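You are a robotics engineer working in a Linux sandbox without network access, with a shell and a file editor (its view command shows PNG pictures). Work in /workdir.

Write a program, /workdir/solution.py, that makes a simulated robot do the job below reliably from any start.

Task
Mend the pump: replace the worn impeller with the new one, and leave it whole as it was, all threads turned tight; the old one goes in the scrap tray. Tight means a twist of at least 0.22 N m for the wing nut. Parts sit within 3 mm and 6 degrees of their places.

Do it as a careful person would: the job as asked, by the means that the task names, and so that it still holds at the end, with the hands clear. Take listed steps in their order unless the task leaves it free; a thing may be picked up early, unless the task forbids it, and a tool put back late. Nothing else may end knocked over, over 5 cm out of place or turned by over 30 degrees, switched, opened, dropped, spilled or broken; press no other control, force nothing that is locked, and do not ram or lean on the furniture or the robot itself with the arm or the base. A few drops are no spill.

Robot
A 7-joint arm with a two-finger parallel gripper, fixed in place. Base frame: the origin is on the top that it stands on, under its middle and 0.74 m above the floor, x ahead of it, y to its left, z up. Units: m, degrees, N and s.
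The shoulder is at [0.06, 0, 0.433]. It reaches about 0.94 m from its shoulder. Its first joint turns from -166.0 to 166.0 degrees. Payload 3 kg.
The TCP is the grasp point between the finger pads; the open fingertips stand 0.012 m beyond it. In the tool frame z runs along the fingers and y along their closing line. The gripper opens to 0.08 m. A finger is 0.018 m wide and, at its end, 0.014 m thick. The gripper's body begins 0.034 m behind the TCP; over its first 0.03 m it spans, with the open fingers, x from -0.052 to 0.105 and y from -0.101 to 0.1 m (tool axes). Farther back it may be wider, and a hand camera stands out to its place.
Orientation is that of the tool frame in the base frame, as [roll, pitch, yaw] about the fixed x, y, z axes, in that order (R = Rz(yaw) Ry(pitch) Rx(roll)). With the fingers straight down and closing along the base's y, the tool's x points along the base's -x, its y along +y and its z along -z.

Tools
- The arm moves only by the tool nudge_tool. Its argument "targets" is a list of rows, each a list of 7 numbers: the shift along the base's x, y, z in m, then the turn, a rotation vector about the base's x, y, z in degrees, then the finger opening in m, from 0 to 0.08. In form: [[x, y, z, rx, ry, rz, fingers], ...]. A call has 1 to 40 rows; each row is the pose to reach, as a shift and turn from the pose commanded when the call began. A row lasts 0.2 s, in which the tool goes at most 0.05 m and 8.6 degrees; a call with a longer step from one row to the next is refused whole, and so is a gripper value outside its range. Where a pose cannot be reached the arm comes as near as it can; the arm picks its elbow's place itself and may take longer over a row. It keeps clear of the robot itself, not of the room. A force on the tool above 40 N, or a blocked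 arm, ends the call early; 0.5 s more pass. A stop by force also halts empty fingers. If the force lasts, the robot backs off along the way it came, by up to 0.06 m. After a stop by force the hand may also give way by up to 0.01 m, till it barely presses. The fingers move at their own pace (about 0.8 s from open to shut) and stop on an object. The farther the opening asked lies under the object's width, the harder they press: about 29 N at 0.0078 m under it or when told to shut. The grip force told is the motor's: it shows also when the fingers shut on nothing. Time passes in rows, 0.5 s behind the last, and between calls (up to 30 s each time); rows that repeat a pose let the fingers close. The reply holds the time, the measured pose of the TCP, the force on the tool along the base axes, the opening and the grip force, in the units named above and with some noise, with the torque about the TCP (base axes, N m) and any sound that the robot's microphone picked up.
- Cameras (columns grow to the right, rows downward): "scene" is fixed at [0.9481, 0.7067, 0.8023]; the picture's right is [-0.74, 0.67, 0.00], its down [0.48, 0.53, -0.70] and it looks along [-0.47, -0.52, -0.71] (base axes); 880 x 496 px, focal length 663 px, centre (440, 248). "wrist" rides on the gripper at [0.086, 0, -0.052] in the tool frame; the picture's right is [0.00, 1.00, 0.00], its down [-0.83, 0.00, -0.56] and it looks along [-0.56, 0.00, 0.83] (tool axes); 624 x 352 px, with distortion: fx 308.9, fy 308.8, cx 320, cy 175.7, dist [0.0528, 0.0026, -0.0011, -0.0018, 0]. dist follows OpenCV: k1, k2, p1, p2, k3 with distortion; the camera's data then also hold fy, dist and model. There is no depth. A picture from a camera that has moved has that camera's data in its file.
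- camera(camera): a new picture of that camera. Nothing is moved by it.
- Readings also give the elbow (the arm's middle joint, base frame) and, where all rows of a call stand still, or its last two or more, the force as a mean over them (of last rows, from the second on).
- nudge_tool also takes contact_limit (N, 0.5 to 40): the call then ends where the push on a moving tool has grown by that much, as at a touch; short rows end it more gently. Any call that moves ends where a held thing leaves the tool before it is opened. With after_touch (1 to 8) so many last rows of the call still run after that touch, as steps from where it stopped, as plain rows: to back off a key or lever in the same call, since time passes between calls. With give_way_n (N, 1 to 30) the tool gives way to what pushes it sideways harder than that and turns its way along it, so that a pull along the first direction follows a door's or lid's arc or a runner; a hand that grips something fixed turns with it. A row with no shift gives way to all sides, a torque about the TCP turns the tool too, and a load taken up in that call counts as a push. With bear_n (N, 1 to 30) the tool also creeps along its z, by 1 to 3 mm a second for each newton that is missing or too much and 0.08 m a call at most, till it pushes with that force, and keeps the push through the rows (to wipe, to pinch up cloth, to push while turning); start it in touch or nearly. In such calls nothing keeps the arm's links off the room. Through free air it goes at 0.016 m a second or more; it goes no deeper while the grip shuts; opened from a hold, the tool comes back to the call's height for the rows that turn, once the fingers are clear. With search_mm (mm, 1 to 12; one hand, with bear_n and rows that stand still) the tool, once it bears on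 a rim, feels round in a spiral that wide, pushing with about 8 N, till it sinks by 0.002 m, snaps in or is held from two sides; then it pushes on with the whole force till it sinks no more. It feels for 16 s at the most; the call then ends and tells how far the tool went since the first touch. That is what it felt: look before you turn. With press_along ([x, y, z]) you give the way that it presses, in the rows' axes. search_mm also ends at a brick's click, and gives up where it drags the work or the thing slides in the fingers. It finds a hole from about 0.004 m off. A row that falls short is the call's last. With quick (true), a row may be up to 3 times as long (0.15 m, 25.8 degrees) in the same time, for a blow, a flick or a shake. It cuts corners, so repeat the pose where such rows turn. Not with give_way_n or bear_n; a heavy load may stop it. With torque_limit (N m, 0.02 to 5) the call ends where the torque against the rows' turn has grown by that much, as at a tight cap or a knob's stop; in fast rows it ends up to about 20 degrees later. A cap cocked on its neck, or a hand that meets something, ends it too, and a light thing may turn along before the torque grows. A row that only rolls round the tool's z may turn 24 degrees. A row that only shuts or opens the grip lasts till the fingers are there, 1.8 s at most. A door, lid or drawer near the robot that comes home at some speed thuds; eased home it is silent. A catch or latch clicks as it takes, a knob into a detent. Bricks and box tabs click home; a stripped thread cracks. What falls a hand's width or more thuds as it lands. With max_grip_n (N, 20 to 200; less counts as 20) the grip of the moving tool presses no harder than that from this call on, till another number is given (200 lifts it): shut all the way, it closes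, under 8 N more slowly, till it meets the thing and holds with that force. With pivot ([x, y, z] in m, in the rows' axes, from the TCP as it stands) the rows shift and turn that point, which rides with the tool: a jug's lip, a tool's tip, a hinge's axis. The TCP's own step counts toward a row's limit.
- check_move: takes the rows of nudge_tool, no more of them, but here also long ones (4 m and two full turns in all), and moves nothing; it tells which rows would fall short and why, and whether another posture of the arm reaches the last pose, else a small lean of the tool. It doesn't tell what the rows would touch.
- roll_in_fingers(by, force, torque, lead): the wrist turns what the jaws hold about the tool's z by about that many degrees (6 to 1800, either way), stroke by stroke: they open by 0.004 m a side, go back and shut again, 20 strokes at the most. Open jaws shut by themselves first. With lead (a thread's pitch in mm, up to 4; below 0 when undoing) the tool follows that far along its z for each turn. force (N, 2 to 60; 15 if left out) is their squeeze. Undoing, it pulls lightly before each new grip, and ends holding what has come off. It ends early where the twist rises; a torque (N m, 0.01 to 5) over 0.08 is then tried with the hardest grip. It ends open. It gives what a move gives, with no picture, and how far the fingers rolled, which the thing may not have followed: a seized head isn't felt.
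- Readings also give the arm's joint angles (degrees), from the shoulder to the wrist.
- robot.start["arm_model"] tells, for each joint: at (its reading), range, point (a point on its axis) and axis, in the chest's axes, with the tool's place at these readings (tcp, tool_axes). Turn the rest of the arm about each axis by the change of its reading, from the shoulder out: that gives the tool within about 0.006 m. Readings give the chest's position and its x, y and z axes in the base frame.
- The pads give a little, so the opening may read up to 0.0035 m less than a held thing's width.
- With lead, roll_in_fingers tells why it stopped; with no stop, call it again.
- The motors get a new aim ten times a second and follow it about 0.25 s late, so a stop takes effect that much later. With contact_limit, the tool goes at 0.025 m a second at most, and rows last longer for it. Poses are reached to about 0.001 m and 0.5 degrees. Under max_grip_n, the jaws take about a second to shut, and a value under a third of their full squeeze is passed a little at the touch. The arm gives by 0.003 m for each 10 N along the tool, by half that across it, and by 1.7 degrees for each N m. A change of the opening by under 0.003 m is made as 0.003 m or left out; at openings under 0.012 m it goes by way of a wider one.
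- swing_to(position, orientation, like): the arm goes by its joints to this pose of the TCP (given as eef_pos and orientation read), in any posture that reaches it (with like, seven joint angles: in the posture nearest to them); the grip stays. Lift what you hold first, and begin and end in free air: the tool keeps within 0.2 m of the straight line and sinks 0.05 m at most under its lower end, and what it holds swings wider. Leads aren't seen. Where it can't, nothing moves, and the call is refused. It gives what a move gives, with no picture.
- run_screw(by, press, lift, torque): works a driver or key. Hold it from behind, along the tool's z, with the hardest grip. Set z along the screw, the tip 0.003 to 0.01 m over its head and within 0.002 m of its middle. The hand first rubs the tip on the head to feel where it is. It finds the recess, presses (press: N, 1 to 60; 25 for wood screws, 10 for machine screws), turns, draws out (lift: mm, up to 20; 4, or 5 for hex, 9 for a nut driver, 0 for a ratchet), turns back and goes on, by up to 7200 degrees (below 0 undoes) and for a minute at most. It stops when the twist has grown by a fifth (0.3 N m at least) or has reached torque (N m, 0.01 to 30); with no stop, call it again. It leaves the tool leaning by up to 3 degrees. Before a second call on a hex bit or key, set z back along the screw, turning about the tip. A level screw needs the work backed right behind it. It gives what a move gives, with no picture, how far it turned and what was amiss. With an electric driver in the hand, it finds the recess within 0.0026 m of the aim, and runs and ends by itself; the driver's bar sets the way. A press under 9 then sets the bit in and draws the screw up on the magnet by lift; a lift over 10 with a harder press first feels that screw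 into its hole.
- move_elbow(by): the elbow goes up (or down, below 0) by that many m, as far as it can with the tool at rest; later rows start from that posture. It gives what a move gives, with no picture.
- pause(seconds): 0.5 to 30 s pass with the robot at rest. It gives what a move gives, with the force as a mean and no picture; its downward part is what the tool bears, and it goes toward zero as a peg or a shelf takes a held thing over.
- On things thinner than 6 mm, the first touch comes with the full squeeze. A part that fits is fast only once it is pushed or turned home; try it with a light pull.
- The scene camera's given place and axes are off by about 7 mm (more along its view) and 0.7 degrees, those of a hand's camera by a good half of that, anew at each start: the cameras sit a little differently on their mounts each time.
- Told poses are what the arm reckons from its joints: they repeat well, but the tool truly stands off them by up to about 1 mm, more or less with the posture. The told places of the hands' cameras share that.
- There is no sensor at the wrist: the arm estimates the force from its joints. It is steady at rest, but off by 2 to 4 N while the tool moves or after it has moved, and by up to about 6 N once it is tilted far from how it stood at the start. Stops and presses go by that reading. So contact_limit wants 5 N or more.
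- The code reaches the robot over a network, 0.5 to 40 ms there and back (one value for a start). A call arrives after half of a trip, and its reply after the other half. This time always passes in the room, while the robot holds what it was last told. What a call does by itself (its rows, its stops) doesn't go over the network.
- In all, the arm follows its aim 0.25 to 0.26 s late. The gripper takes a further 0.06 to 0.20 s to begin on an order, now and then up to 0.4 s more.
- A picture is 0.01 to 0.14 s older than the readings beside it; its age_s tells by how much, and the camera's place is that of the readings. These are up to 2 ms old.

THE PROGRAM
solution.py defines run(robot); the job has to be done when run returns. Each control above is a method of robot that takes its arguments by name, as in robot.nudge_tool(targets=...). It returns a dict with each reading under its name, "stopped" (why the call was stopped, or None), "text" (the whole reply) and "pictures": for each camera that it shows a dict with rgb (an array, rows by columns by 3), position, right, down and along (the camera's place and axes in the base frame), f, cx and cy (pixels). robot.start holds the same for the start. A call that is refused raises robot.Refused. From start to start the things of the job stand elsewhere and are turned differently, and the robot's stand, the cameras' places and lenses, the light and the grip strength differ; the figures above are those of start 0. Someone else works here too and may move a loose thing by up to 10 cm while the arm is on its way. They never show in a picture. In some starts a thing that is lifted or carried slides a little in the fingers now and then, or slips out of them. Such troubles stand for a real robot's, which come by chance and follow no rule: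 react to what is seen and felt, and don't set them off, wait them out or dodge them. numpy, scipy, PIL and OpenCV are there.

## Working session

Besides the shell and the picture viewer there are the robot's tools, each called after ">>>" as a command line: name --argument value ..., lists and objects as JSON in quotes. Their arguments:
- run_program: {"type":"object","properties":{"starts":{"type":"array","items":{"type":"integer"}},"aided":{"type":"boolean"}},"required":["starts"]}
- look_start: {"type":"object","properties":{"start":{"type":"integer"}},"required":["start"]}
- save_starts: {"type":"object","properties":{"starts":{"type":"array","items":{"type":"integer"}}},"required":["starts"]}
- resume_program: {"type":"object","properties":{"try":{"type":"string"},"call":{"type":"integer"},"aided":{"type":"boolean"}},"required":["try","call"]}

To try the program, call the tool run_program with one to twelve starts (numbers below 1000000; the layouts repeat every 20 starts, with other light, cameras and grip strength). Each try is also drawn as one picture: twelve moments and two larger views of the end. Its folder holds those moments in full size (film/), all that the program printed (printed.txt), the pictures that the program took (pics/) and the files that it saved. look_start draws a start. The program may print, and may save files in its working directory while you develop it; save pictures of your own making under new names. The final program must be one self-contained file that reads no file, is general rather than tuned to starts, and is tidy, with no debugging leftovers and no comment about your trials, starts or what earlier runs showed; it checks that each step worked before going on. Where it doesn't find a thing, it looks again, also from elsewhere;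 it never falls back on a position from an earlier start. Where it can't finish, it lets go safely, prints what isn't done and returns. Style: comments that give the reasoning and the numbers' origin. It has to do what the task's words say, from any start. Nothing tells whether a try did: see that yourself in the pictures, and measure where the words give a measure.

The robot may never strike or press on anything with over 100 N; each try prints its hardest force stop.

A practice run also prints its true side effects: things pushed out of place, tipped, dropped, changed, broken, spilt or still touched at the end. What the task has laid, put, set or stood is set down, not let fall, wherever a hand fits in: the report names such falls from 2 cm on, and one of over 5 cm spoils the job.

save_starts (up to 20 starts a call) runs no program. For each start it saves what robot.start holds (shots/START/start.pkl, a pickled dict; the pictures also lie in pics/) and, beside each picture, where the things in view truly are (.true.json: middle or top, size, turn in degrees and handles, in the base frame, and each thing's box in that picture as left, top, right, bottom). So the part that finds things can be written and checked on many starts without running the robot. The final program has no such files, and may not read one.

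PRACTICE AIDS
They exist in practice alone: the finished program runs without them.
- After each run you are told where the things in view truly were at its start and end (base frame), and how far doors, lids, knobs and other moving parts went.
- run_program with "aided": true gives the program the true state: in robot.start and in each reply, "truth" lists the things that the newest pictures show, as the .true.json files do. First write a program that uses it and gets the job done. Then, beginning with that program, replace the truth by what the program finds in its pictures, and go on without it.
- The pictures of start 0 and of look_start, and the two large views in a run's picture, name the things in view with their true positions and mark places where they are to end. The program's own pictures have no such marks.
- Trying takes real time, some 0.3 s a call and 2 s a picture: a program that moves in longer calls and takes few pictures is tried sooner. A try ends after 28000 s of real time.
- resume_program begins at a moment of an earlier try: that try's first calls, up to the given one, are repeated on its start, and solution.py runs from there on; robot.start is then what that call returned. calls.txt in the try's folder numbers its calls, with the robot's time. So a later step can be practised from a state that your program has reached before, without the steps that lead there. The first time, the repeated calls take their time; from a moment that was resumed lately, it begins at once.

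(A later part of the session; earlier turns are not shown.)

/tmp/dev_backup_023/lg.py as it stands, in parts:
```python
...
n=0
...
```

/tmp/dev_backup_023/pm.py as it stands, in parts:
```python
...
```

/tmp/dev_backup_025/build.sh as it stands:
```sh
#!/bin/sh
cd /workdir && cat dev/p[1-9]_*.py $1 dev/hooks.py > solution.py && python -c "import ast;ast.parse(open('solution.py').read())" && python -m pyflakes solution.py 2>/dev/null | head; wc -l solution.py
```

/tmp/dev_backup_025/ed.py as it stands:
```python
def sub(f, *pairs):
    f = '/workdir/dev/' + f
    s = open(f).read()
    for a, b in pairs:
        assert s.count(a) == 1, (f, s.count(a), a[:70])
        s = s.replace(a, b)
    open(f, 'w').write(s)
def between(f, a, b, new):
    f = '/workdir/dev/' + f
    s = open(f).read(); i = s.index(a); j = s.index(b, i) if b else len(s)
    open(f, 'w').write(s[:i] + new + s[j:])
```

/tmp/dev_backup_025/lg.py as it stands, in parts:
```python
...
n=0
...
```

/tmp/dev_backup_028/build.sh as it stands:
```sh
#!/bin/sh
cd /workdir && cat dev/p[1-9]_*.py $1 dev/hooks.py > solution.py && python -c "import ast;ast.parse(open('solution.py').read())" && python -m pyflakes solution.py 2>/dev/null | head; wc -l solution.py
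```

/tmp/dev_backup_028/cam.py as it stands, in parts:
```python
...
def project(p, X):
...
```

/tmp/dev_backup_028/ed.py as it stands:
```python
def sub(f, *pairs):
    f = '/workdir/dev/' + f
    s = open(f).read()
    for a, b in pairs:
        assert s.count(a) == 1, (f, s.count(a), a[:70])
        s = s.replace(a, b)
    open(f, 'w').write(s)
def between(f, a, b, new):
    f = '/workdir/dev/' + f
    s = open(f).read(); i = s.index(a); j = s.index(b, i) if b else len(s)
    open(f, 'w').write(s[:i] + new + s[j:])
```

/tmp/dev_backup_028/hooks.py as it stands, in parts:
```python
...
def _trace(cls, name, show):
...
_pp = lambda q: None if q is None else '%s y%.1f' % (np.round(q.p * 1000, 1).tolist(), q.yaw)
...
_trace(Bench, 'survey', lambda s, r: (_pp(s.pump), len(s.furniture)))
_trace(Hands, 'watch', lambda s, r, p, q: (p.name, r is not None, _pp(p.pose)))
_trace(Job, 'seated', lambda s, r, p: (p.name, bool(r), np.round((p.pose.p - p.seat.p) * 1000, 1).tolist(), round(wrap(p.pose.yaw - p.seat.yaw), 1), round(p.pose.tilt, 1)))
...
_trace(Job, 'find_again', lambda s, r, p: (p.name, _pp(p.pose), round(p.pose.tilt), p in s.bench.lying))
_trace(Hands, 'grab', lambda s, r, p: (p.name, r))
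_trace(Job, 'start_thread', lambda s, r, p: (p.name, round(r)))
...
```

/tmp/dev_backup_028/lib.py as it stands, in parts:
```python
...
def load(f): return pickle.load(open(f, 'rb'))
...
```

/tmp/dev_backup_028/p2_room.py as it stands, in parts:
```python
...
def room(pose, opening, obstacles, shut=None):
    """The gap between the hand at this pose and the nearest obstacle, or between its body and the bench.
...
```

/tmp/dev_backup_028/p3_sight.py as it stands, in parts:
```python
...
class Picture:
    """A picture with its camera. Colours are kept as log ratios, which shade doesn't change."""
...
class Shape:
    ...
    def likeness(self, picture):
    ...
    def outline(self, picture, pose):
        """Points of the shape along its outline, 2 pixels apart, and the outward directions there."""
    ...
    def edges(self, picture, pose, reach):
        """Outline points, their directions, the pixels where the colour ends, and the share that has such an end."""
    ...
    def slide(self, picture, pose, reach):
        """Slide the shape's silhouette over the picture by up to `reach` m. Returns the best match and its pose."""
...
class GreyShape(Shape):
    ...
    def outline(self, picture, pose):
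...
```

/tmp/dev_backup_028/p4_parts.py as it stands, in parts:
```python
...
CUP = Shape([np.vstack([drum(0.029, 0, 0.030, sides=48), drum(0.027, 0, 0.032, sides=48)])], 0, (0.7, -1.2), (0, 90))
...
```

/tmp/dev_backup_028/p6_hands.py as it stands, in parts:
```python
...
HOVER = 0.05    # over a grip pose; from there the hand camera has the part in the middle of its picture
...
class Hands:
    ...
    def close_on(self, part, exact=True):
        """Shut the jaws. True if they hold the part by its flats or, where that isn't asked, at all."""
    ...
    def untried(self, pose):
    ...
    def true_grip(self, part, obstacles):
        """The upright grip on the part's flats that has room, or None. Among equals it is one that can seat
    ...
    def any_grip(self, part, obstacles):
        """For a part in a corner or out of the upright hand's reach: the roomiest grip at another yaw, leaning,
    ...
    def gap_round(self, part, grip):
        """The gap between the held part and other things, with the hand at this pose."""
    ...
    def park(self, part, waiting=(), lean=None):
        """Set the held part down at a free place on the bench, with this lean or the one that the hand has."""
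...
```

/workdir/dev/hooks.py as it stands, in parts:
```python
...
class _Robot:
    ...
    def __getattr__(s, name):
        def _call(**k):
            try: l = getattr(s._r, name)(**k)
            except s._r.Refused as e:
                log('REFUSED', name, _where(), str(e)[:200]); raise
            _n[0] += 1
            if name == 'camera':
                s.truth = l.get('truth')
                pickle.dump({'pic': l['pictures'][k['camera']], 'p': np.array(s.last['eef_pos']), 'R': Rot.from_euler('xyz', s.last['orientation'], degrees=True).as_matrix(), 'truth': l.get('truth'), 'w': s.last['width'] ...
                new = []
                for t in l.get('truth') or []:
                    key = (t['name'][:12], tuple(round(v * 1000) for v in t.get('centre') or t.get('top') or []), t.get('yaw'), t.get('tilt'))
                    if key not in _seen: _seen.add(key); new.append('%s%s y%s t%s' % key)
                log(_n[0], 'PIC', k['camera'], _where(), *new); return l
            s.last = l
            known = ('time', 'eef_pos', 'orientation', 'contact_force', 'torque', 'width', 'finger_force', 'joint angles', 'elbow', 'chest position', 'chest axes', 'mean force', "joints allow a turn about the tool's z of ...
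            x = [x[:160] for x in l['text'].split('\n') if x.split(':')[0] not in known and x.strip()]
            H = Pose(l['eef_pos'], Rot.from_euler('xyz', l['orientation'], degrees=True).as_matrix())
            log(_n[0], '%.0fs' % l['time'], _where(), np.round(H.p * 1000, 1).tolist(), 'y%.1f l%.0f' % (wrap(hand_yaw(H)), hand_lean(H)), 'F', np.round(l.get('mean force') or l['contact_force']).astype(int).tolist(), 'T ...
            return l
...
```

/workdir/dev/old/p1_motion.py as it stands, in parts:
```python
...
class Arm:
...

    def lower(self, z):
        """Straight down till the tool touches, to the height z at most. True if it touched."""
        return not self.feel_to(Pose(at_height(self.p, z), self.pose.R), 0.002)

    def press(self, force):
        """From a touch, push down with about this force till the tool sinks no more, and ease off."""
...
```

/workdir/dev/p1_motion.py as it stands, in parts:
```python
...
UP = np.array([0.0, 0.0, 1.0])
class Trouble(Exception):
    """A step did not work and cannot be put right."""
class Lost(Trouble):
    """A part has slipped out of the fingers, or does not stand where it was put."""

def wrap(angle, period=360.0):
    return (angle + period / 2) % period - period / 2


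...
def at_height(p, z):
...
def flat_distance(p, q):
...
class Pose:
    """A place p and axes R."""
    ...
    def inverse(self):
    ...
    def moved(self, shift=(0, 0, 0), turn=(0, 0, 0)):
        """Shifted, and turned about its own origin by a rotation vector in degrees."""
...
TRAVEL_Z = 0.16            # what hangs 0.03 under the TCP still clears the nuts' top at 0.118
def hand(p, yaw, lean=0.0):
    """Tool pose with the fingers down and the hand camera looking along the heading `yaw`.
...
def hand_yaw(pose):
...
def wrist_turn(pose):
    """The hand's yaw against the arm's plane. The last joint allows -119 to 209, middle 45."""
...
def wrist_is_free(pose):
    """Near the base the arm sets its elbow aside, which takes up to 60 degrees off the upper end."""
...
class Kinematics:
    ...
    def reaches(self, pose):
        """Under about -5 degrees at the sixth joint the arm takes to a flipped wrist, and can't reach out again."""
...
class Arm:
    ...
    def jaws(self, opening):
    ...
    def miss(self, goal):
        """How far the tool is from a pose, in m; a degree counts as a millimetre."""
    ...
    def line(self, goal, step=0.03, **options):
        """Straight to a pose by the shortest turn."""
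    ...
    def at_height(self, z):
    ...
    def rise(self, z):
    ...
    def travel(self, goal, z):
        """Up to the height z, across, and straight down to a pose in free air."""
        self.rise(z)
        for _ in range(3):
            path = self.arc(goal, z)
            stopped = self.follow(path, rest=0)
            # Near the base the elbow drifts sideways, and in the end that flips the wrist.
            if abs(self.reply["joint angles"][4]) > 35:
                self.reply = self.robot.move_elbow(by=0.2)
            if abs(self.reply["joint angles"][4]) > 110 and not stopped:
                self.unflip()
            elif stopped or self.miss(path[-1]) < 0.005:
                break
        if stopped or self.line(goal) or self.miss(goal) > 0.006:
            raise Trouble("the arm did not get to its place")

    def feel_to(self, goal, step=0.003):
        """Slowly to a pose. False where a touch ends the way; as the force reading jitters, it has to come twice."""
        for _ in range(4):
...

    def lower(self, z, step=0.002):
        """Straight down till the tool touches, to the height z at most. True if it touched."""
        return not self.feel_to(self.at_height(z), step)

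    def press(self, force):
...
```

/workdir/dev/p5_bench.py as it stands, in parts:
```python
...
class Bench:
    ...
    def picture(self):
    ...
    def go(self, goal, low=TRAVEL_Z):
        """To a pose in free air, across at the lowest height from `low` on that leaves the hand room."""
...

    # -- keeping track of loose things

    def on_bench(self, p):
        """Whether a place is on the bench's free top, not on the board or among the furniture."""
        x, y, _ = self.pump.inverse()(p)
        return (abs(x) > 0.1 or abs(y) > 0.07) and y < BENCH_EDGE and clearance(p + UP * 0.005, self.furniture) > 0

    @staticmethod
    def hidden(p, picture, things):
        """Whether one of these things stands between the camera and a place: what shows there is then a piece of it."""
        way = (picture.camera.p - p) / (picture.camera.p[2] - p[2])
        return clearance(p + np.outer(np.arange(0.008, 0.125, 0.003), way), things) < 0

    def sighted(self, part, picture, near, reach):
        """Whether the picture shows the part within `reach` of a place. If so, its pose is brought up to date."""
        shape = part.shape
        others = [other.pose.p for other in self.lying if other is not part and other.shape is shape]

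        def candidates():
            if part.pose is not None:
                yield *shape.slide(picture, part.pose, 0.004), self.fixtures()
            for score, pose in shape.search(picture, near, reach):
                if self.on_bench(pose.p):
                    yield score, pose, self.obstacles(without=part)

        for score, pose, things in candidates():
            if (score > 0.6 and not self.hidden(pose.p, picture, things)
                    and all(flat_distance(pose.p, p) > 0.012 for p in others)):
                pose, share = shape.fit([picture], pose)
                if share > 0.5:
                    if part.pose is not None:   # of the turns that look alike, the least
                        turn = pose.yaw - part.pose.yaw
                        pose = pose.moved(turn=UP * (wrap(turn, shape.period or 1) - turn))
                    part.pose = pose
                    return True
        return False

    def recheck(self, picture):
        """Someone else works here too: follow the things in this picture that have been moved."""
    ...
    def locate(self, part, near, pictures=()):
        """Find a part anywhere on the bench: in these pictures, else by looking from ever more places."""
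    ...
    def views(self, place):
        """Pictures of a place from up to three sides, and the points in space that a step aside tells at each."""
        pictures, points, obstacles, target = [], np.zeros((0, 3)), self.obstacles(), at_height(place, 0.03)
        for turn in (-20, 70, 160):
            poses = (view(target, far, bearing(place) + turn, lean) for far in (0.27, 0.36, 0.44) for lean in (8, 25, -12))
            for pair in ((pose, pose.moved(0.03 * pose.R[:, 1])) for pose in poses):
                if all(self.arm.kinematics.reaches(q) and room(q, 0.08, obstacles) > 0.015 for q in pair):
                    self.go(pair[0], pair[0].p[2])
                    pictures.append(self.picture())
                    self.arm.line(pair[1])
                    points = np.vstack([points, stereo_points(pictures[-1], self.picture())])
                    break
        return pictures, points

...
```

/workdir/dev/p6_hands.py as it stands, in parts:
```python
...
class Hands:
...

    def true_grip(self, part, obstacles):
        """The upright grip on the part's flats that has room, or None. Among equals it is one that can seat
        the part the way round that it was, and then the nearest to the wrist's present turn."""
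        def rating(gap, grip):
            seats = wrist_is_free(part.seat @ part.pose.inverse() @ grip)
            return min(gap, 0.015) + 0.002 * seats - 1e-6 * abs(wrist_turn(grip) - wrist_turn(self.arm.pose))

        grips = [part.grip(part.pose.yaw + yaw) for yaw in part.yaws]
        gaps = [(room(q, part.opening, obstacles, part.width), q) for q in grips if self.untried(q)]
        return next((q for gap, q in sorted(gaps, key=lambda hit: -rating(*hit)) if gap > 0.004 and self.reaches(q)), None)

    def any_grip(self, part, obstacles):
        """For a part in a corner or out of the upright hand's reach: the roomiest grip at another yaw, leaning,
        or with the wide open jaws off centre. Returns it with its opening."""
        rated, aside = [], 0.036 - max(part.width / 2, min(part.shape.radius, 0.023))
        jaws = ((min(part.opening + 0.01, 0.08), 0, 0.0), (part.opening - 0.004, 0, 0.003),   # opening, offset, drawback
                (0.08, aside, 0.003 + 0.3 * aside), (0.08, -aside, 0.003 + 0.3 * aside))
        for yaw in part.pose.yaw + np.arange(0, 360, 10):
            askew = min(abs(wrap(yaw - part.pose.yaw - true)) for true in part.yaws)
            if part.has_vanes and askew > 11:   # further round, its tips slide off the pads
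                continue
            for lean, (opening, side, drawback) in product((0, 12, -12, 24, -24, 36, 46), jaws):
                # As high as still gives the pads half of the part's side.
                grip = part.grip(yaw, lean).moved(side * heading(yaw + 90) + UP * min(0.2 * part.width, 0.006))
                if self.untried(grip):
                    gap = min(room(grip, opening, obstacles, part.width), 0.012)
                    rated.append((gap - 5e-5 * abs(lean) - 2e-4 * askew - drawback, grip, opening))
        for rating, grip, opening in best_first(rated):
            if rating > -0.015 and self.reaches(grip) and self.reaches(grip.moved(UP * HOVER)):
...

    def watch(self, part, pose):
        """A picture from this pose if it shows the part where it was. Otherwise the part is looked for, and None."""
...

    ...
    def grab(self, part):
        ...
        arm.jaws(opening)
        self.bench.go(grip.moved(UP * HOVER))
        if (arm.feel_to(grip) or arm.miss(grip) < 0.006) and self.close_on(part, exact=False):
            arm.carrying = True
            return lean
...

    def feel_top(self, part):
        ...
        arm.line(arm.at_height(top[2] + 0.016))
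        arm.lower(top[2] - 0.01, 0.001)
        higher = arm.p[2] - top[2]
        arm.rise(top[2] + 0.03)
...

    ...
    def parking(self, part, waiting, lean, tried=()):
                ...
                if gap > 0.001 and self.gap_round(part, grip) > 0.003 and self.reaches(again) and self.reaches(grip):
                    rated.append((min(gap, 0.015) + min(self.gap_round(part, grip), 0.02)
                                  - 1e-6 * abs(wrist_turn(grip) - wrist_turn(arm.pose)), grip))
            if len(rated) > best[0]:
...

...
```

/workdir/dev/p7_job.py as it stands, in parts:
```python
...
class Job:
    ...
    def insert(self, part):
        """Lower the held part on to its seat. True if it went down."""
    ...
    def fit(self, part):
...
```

```bash
cd /workdir && python dev/lg.py 033_start135 460 486 . 150 | grep -v ">>"; python dev/pm.py /tmp/a.png 2 1.2 $(ls runs/033_start135/c04[678]*.pkl | tail -6)
```

```text
460 686s travel<go<watch<take [186.6, -384.6, 78.5] y18.4 l0 F [0, 0, 1] T -0.11 w79.8 j [148, -28, 2, -68]  
461 687s travel<go<watch<take [186.3, -384.8, 78.6] y18.3 l0 F [0, 0, 0] T -0.13 w79.8 j [148, -27, 2, -68]  
462 PIC watch<take<pick_up
463 688s rise<travel<go<watch [186.3, -384.7, 160.1] y18.4 l0 F [0, 0, -1] T -0.01 w79.8 j [153, -18, 13, -77]  
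464 694s travel<go<watch<take [186.3, -385.9, 160.3] y-162.1 l-0 F [2, 0, -1] T 0.02 w79.8 j [153, 13, 13, 80]  
465 695s travel<go<watch<take [186.4, -384.9, 78.2] y-161.9 l-0 F [1, 0, -1] T -0.16 w79.8 j [148, 23, 1, 72]  
466 PIC watch<take<pick_up
467 698s rise<travel<look_from_above<locate [186.2, -385.3, 329.9] y-161.9 l-0 F [0, 0, -2] T -0.13 w79.8 j [152, -9, 43, 97]  
468 702s travel<look_from_above<locate<watch [198.7, -425.6, 330.4] y-72.0 l34 F [2, 0, 0] T 0.04 w79.8 j [117, 5, 85, -5]  
469 703s travel<look_from_above<locate<watch [199.3, -425.6, 328.7] y-71.9 l34 F [2, 0, 0] T 0.08 w79.8 j [118, 5, 85, -5]  
470 PIC look_from_above<locate<watch
471 707s jaws<take<pick_up<fit [199.3, -425.6, 328.8] y-71.9 l34 F [2, 0, 1] T 0.08 w79.8 j [118, 5, 85, -5]  
472 711s travel<go<watch<take [184.7, -385.6, 84.3] y-162.1 l0 F [0, 0, 0] T 0.03 w79.8 j [145, 49, 7, 51]  
473 712s travel<go<watch<take [184.5, -385.2, 84.0] y-162.0 l0 F [1, -1, 1] T -0.04 w79.8 j [148, 25, 3, 70] {'by': 0.2} out of reach, approached as f
474 713s travel<go<watch<take [184.6, -385.3, 84.1] y-162.0 l0 F [1, -1, 1] T -0.04 w79.8 j [148, 25, 3, 70]  
475 PIC watch<take<pick_up
476 716s rise<travel<look_from_above<locate [184.2, -384.7, 330.0] y-162.0 l-0 F [0, 0, 0] T -0.17 w79.8 j [152, -9, 44, 96]  
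477 720s travel<look_from_above<locate<watch [198.2, -425.0, 330.2] y-71.8 l34 F [0, 1, 1] T -0.1 w79.8 j [118, 6, 85, -6]  
478 721s travel<look_from_above<locate<watch [198.1, -425.2, 328.9] y-71.9 l34 F [0, 1, 1] T -0.09 w79.8 j [118, 6, 85, -5]  
479 PIC look_from_above<locate<watch
480 725s jaws<take<pick_up<fit [198.0, -425.2, 329.0] y-71.9 l34 F [0, 1, 1] T -0.09 w79.8 j [118, 6, 85, -5]  
481 729s travel<go<watch<take [185.5, -384.8, 83.6] y-162.0 l12 F [1, -1, 0] T -0.1 w79.8 j [143, 62, 14, 33]  
482 730s travel<go<watch<take [185.2, -385.0, 83.9] y-162.0 l12 F [1, 0, 0] T -0.11 w79.8 j [143, 62, 14, 33] {'by': 0.2} out of reach, approached as 
483 731s travel<go<watch<take [185.2, -385.0, 83.8] y-162.0 l12 F [1, 0, 0] T -0.11 w79.8 j [143, 62, 14, 33]  
484 PIC watch<take<pick_up
485 732s jaws<take<pick_up<fit [185.2, -385.0, 83.8] y-162.0 l12 F [1, 0, 0] T -0.11 w79.8 j [143, 62, 14, 33]  
486 736s feel_to<take<pick_up<fit [185.2, -385.6, 34.2] y-162.1 l12 F [1, -1, 2] T -0.05 w79.8 j [137, 71, 10, 23]  
```

View /tmp/a.png

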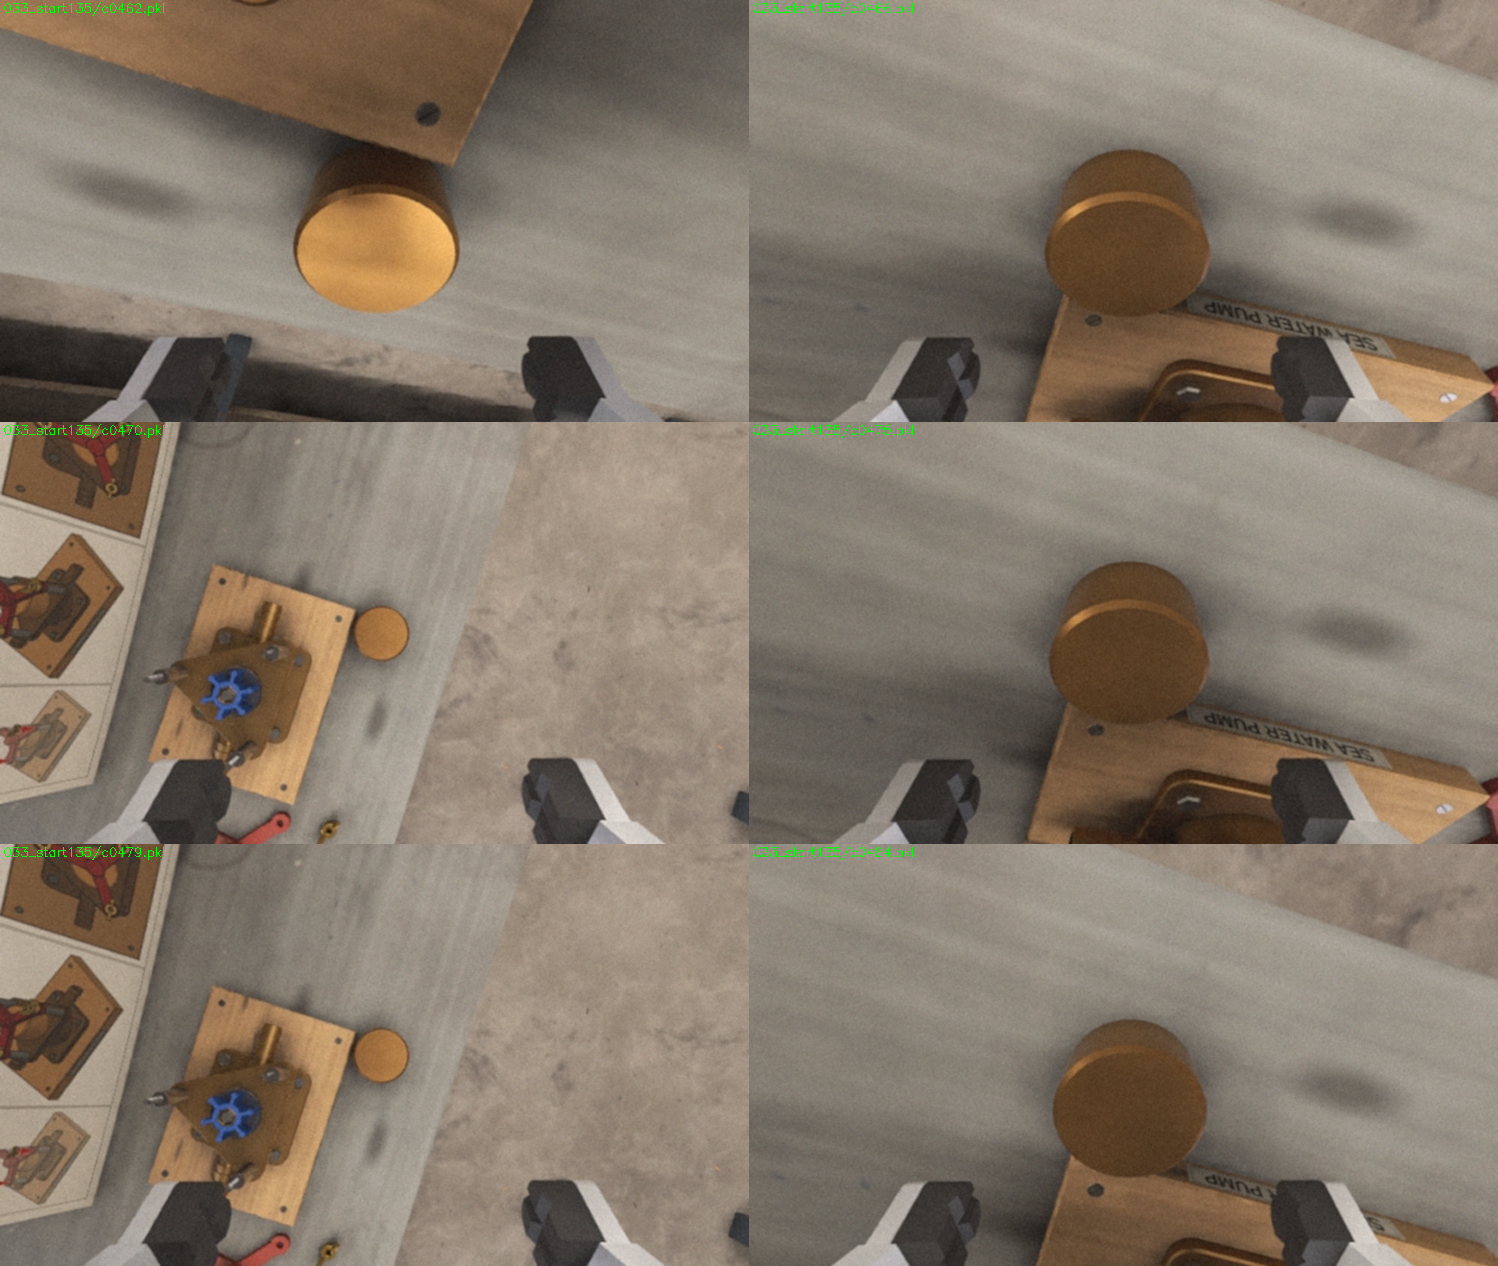

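```bash
cd /workdir && cat dev/p[1-9]_*.py > /tmp/sol.py && cat > /tmp/t30.py <<'E'
import sys,pickle; sys.path.insert(0,'/tmp')
from sol import *
d='/workdir/runs/033_start135/'
white=Picture(pickle.load(open(d+'c0003.pkl','rb'))['pic']).white
import glob
for f in sorted(glob.glob(d+'c04[6-9]*.pkl')+glob.glob(d+'c05[0-3]*.pkl')):
    q=Picture(pickle.load(open(f,'rb'))['pic'],None,white)
    s,p=CUP.slide(q,Pose([.1855,-.385,0]),0.004); p2,sh=CUP.fit([q],p)
    print(f[-9:],round(s,2),round(sh,2),np.round(p2.p*1000,1))
E
python /tmp/t30.py
```

```text
c0462.pkl 0.84 0.59 [ 188.6 -386.6    0. ]
c0466.pkl 0.84 0.5 [ 182.8 -383.4    0. ]
c0470.pkl 0.9 0.95 [ 183.  -386.4    0. ]
c0475.pkl 0.84 0.51 [ 182.9 -383.4    0. ]
c0479.pkl 0.9 0.93 [ 182.9 -386.4    0. ]
c0484.pkl 0.84 0.53 [ 183.1 -383.5   -0. ]
c0492.pkl -0.14 0.0 [ 178.6 -381.7   -0. ]
c0502.pkl 0.84 0.57 [ 183.7 -382.5    0. ]
c0510.pkl -0.13 0.0 [ 178.6 -381.7   -0. ]
c0520.pkl 0.84 0.54 [ 184.2 -382.4   -0. ]
c0528.pkl -0.13 0.0 [ 178.5 -381.7   -0. ]
c0538.pkl 0.84 0.54 [ 183.5 -382.4    0. ]
```

```bash
cd /workdir && cat > /tmp/t31.py <<'E'
import sys,pickle; sys.path.insert(0,'/tmp')
from sol import *
d='/workdir/runs/033_start135/'
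white=Picture(pickle.load(open(d+'c0003.pkl','rb'))['pic']).white
ims=[]
for n in (466,462):
    q=Picture(pickle.load(open(d+'c%04d.pkl'%n,'rb'))['pic'],None,white)
    s,p=CUP.slide(q,Pose([.1855,-.385,0]),0.004); p2,sh=CUP.fit([q],p)
    pts,nr=CUP.outline(q,p2); e=CUP.edges(q,p2,2)
    im=cv2.resize(cv2.cvtColor((CUP.likeness(q)/1.2*255).astype(np.uint8),cv2.COLOR_GRAY2BGR),None,fx=3,fy=3)
    for u in q.project(p2(pts)): cv2.circle(im,tuple((u*3+1).astype(int)),2,(0,0,255),-1)
    for u in e[2]: cv2.circle(im,tuple((u*3+1).astype(int)),2,(0,255,0),-1)
    ims.append(im[300:880,650:1250])
cv2.imwrite('/tmp/a.png',np.hstack(ims))
E
python /tmp/t31.py
```

```text
(no output)
```

View /tmp/a.png

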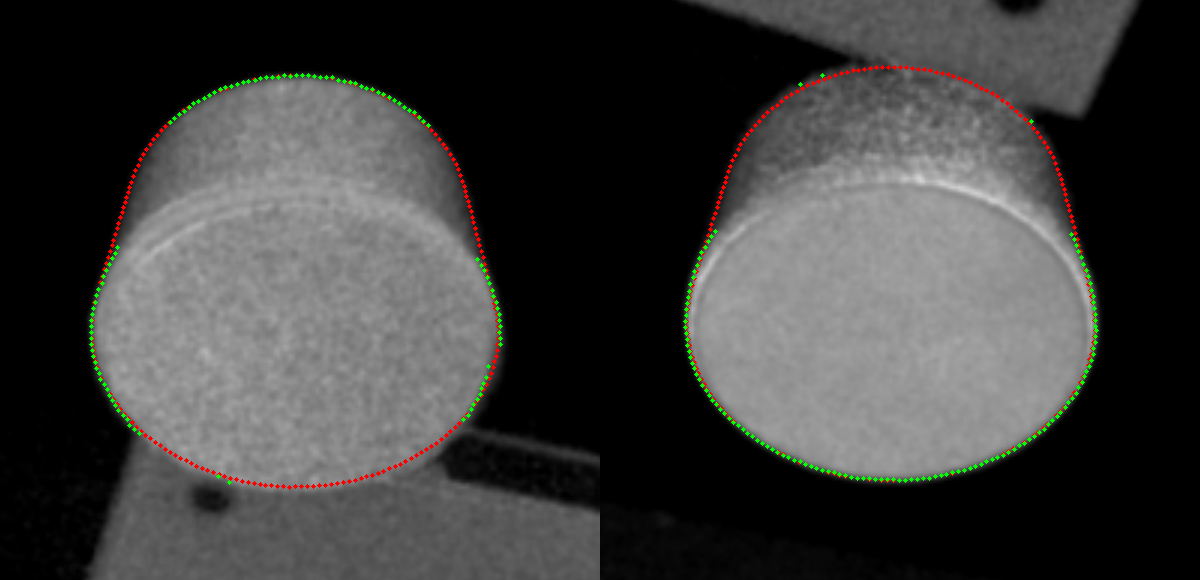

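```bash
cd /workdir && cp -r dev /tmp/dev_backup_033 && python - <<'E'
exec(open('/workdir/dev/ed.py').read())
sub('p1_motion.py',
('''def wrap(angle, period=360.0):
''','''class FellShort(Trouble):
    """A joint came to its end before the tool was at its place."""


def wrap(angle, period=360.0):
'''),
('''        if stopped or self.line(goal) or self.miss(goal) > 0.006:
            raise Trouble("the arm did not get to its place")

    def feel_to(self, goal, step=0.003):
''','''        if stopped or self.line(goal):
            raise Trouble("the arm was stopped on its way")
        if self.miss(goal) > 0.008:
            raise FellShort("the arm did not get to its place")

    def feel_to(self, goal, step=0.002):
'''),
('''    def lower(self, z, step=0.002):
        """Straight down till the tool touches, to the height z at most. True if it touched."""
        return not self.feel_to(self.at_height(z), step)
''','''    def lower(self, z):
        """Straight down till the tool touches, to the height z at most. True if it touched.
        Metal meets the bench with a short jolt that grows with the speed, so the rows are short."""
        return not self.feel_to(self.at_height(z), 0.001)
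'''))
sub('p5_bench.py',
('''                if share > 0.5:
''','''                if share > (0.35 if score > 0.75 else 0.5):   # glossy flanks mirror the bench and show no edge
'''),
('''        for turn in (-20, 70, 160):
''','''        for turn in (-35, 55, 145):
'''))
between('p6_hands.py','    def true_grip(','    def any_grip(','''    def true_grip(self, part, obstacles):
        """The upright grip on the part's flats that has room, or None. Among equals it is one that leaves the
        wrist free and can seat the part the way round that it was, and then the nearest to the wrist's present turn."""
        def rating(gap, grip):
            free = 2 * wrist_is_free(grip) + wrist_is_free(part.seat @ part.pose.inverse() @ grip)
            return min(gap, 0.015) + 0.002 * free - 1e-6 * abs(wrist_turn(grip) - wrist_turn(self.arm.pose))

        grips = [part.grip(part.pose.yaw + yaw) for yaw in part.yaws]
        gaps = [(room(q, part.opening, obstacles, part.width), q) for q in grips if self.untried(q)]
        return next((q for gap, q in sorted(gaps, key=lambda hit: -rating(*hit)) if gap > 0.004 and self.reaches(q)), None)

''')
sub('p6_hands.py',
('''                    gap = min(room(grip, opening, obstacles, part.width), 0.012)
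''','''                    gap = min(room(grip, opening, obstacles, part.width), 0.012) - 0.002 * (not wrist_is_free(grip))
'''),
('''        arm.lower(top[2] - 0.01, 0.001)
''','''        arm.lower(top[2] - 0.01)
'''),
('''        self.bench.go(grip.moved(UP * HOVER))
        if (arm.feel_to(grip) or arm.miss(grip) < 0.006) and self.close_on(part, exact=False):
''','''        if not self.approach(grip.moved(UP * HOVER), TRAVEL_Z):
            return None
        if (arm.feel_to(grip) or arm.miss(grip) < 0.006) and self.close_on(part, exact=False):
'''),
('''                    rated.append((min(gap, 0.015) + min(self.gap_round(part, grip), 0.02)
''','''                    rated.append((min(gap, 0.015) + min(self.gap_round(part, grip), 0.02) + 0.004 * wrist_is_free(grip)
'''))
between('p6_hands.py','    def watch(','    @staticmethod\n    def righting_lean','''    def approach(self, pose, low):
        """To a pose over a part. If the arm falls short, neither that nor the grip under it is tried again."""
        try:
            self.bench.go(pose, low)
        except FellShort:
            self.failed += [pose, pose.moved(-UP * HOVER)]
            return False
        return True

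    def viewpoints(self, grip, obstacles):
        """Hand poses to see a part from: one turned as far round as can be, so that the two views' errors cancel,
        and the one over the grip. Those that have not shown it are left out."""
        turned = (hand(grip.p + UP * height, hand_yaw(grip) + turn)
                  for turn in (180, 150, -150, 120, -120, 90, -90) for height in (HOVER, 0.09, 0.14))
        roomy = [q for q in turned if wrist_is_free(q) and room(q, 0.08, obstacles) > 0.012 and self.reaches(q)]
        return [q for q in roomy if self.untried(q)][:1] + [q for q in [grip.moved(UP * HOVER)] if self.untried(q)]

    def watch(self, part, poses):
        """Pictures from these poses, if all show the part where it was. Otherwise it is looked for, and none."""
        bench, pictures = self.bench, []
        self.arm.jaws(0.08)   # the fingers stand out of the picture's way
        for pose in poses:
            before = part.pose
            if not self.approach(pose, pose.p[2]):
                return []
            pictures.append(bench.picture())
            bench.recheck(pictures[-1])
            if not bench.sighted(part, pictures[-1], before.p, 0.12):
                self.failed.append(pose)
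                bench.locate(part, before.p)
                return []
            if flat_distance(before.p, part.pose.p) > 0.006 or abs(wrap(before.yaw - part.pose.yaw)) > 8:
                return []
        return pictures

    def take(self, part):
        """Lift a part from the bench, held true. One that can't be held so is first moved to a free place."""
        arm, bench, self.failed = self.arm, self.bench, []
        for _ in range(10):
            obstacles = bench.obstacles(without=part)
            grip, opening = self.true_grip(part, obstacles), part.opening
            exact = grip is not None
            if not exact:
                grip, opening = self.any_grip(part, obstacles)
            on_part, poses = part.pose.inverse() @ grip, self.viewpoints(grip, obstacles)
            if not poses:
                self.failed.append(grip)
            pictures = self.watch(part, poses if exact else poses[-1:])
            if not pictures:
                continue
            pose, _ = part.shape.fit(pictures, part.pose, (0.02, 0.02, 0.002 * (len(pictures) > 1), 0, 0, 30))
            part.pose = Pose(at_height(pose.p, part.pose.p[2]), pose.R)
            grip = part.pose @ on_part
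            over = grip.moved(UP * HOVER)
            if arm.miss(over) > 0.009 and not self.approach(over, over.p[2]):
                continue
            arm.jaws(opening)
            if arm.feel_to(grip) or arm.miss(grip) < 0.003:
                if self.close_on(part, exact) and 0.8 * part.width < arm.width < 2.1 * part.shape.radius:
                    bench.lying.remove(part)
                    arm.carrying = True
                    if exact:
                        return
                    self.park(part)
                    self.failed = []
                    continue
                part.in_hand = None
                arm.jaws(opening)
            self.failed.append(grip)
            arm.rise(over.p[2])
        raise Lost(f"the {part.name} does not lie as it seems to")

''')
sub('hooks.py',("(p.name, r is not None, _pp(p.pose))","(p.name, bool(r), _pp(p.pose), len(q))"),
("_trace(Hands, 'grab',","_trace(Hands, 'approach', lambda s, r, *a: 'ok' if r else 'fell short')\n_trace(Hands, 'grab',"))
E
dev/build.sh; grep -n "counter_view\|\.watch(" dev/*.py | grep -v solution_024; cat dev/x_slip.py; python dev/lg.py 033_start131 518 560 '>>' 150;  python dev/lg.py 033_start149 470 490 '>>' 150
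```

```text
1947 solution.py
dev/p6_hands.py:123:            pictures = self.watch(part, poses if exact else poses[-1:])


# practice only: let go of carried parts at random
_rng = []; _drops = {}; _jobs = []
_true_send = Arm.send
_job_init = Job.__init__
def _ji(self, r): _job_init(self, r); _jobs.append(self)
Job.__init__ = _ji
def _slippy(self, rows, **o):
    if not _rng: _rng.append(np.random.default_rng(int(abs(np.array(self.robot.start['pictures']['scene']['position']).sum()) * 1e7) % 100000 + SALT))
    rows = np.array(rows, float)
    held = [p for p in _jobs[0].parts if p.in_hand]
    if self.carrying and held and not o and self.aim.p[2] + rows[-1, 2] > 0.03:
        kind = 'nut' if 'nut' in held[0].name else held[0].name.split()[0]
        rate, most = RATES[kind]
        if _drops.get(kind, 0) < most and _rng[0].random() < rate * min(len(rows), 20):
            k = int(_rng[0].integers(len(rows)))
            if self.aim.p[2] + rows[k, 2] > 0.05:
                _drops[kind] = _drops.get(kind, 0) + 1
                self.carrying = False
                if kind == 'yoke' and _drops[kind] == 1 and _rng[0].random() < FLIP:
                    self.rise(0.25); spot = _jobs[0].bench.free_spots(held[0])[0]
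                    b = bearing(spot)
                    self.travel(hand(at_height(spot, 0.25), b + 90), 0.25)
                    q = next(q for l in (110, 100, 90, 75, 60, 40) for q in [hand(at_height(spot, 0.25), b + 90, l)] if self.kinematics.reaches(q))
                    self.line(q); self.jaws(0.04); self.shift(rest=3); self.jaws(0.0)
                    self.line(hand(at_height(spot, 0.25), b + 90))
                else:
                    rows = rows[:k + 3]; rows[k:, 6] = min(self.width + 0.012, 0.08)
                    _true_send(self, np.vstack([rows, rows[-1:], rows[-1:]]))
                    _true_send(self, [[0, 0, 0, 0, 0, 0, 0.0]])
                log('   >> INJECTED', kind, 'at', np.round(self.p * 1000).tolist())
                raise Lost('injected')
    return _true_send(self, rows, **o)
Arm.send = _slippy
RATES = {'nut': (0.0, 0), 'yoke': (0.03, 1), 'cup': (0.0, 0), 'worn': (0.05, 1), 'new': (0.03, 1)}
FLIP, SALT = 0.5, 2
   >> seated ('yoke', True, [0.1, 0.6, -0.1], 0.2, 0.4)
   >> watch ('first wing nut', False, '[823.1, 297.8, -0.0] y147.6')
   >> watch ('first wing nut', True, '[821.9, 298.3, 0.0] y146.0')
   >> close_on ('first wing nut', True, '[821.9, 298.3, 0.0] y146.0', [-7.0, 0.0, 15.1])
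   >> park ('first wing nut', '[679.0, 119.1, 0.0] y125.8')
   >> watch ('first wing nut', True, '[680.4, 118.2, -0.0] y124.1')
   >> watch ('first wing nut', True, '[679.1, 119.3, -0.0] y123.0')
   >> close_on ('first wing nut', True, '[679.4, 118.9, -0.0] y123.9', [-0.5, -0.0, 14.3])
   >> seated ('cup', True, [0.0, 0.0, 0.9], 0.0, 0.0)
   >> watch ('yoke', False, '[430.3, 481.4, 0.0] y54.7')
   >> watch ('yoke', True, '[430.1, 482.0, 0.0] y54.6')
   >> watch ('yoke', True, '[430.8, 481.4, 0.0] y54.7')
   >> close_on ('yoke', True, '[430.5, 481.7, 0.0] y54.7', [0.4, -0.0, 20.9])
```

```bash
cd /workdir && python - <<'E'
exec(open('/workdir/dev/ed.py').read())
sub('p6_hands.py',
('''        roomy = [q for q in turned if wrist_is_free(q) and room(q, 0.08, obstacles) > 0.012 and self.reaches(q)]
        return [q for q in roomy if self.untried(q)][:1] + [q for q in [grip.moved(UP * HOVER)] if self.untried(q)]
''','''        counter = next((q for q in turned if self.untried(q) and room(q, 0.08, obstacles) > 0.012 and self.reaches(q)), None)
        return [q for q in (counter, grip.moved(UP * HOVER)) if q and self.untried(q)]
'''))
E
dev/build.sh
```

```text
1947 solution.py
```

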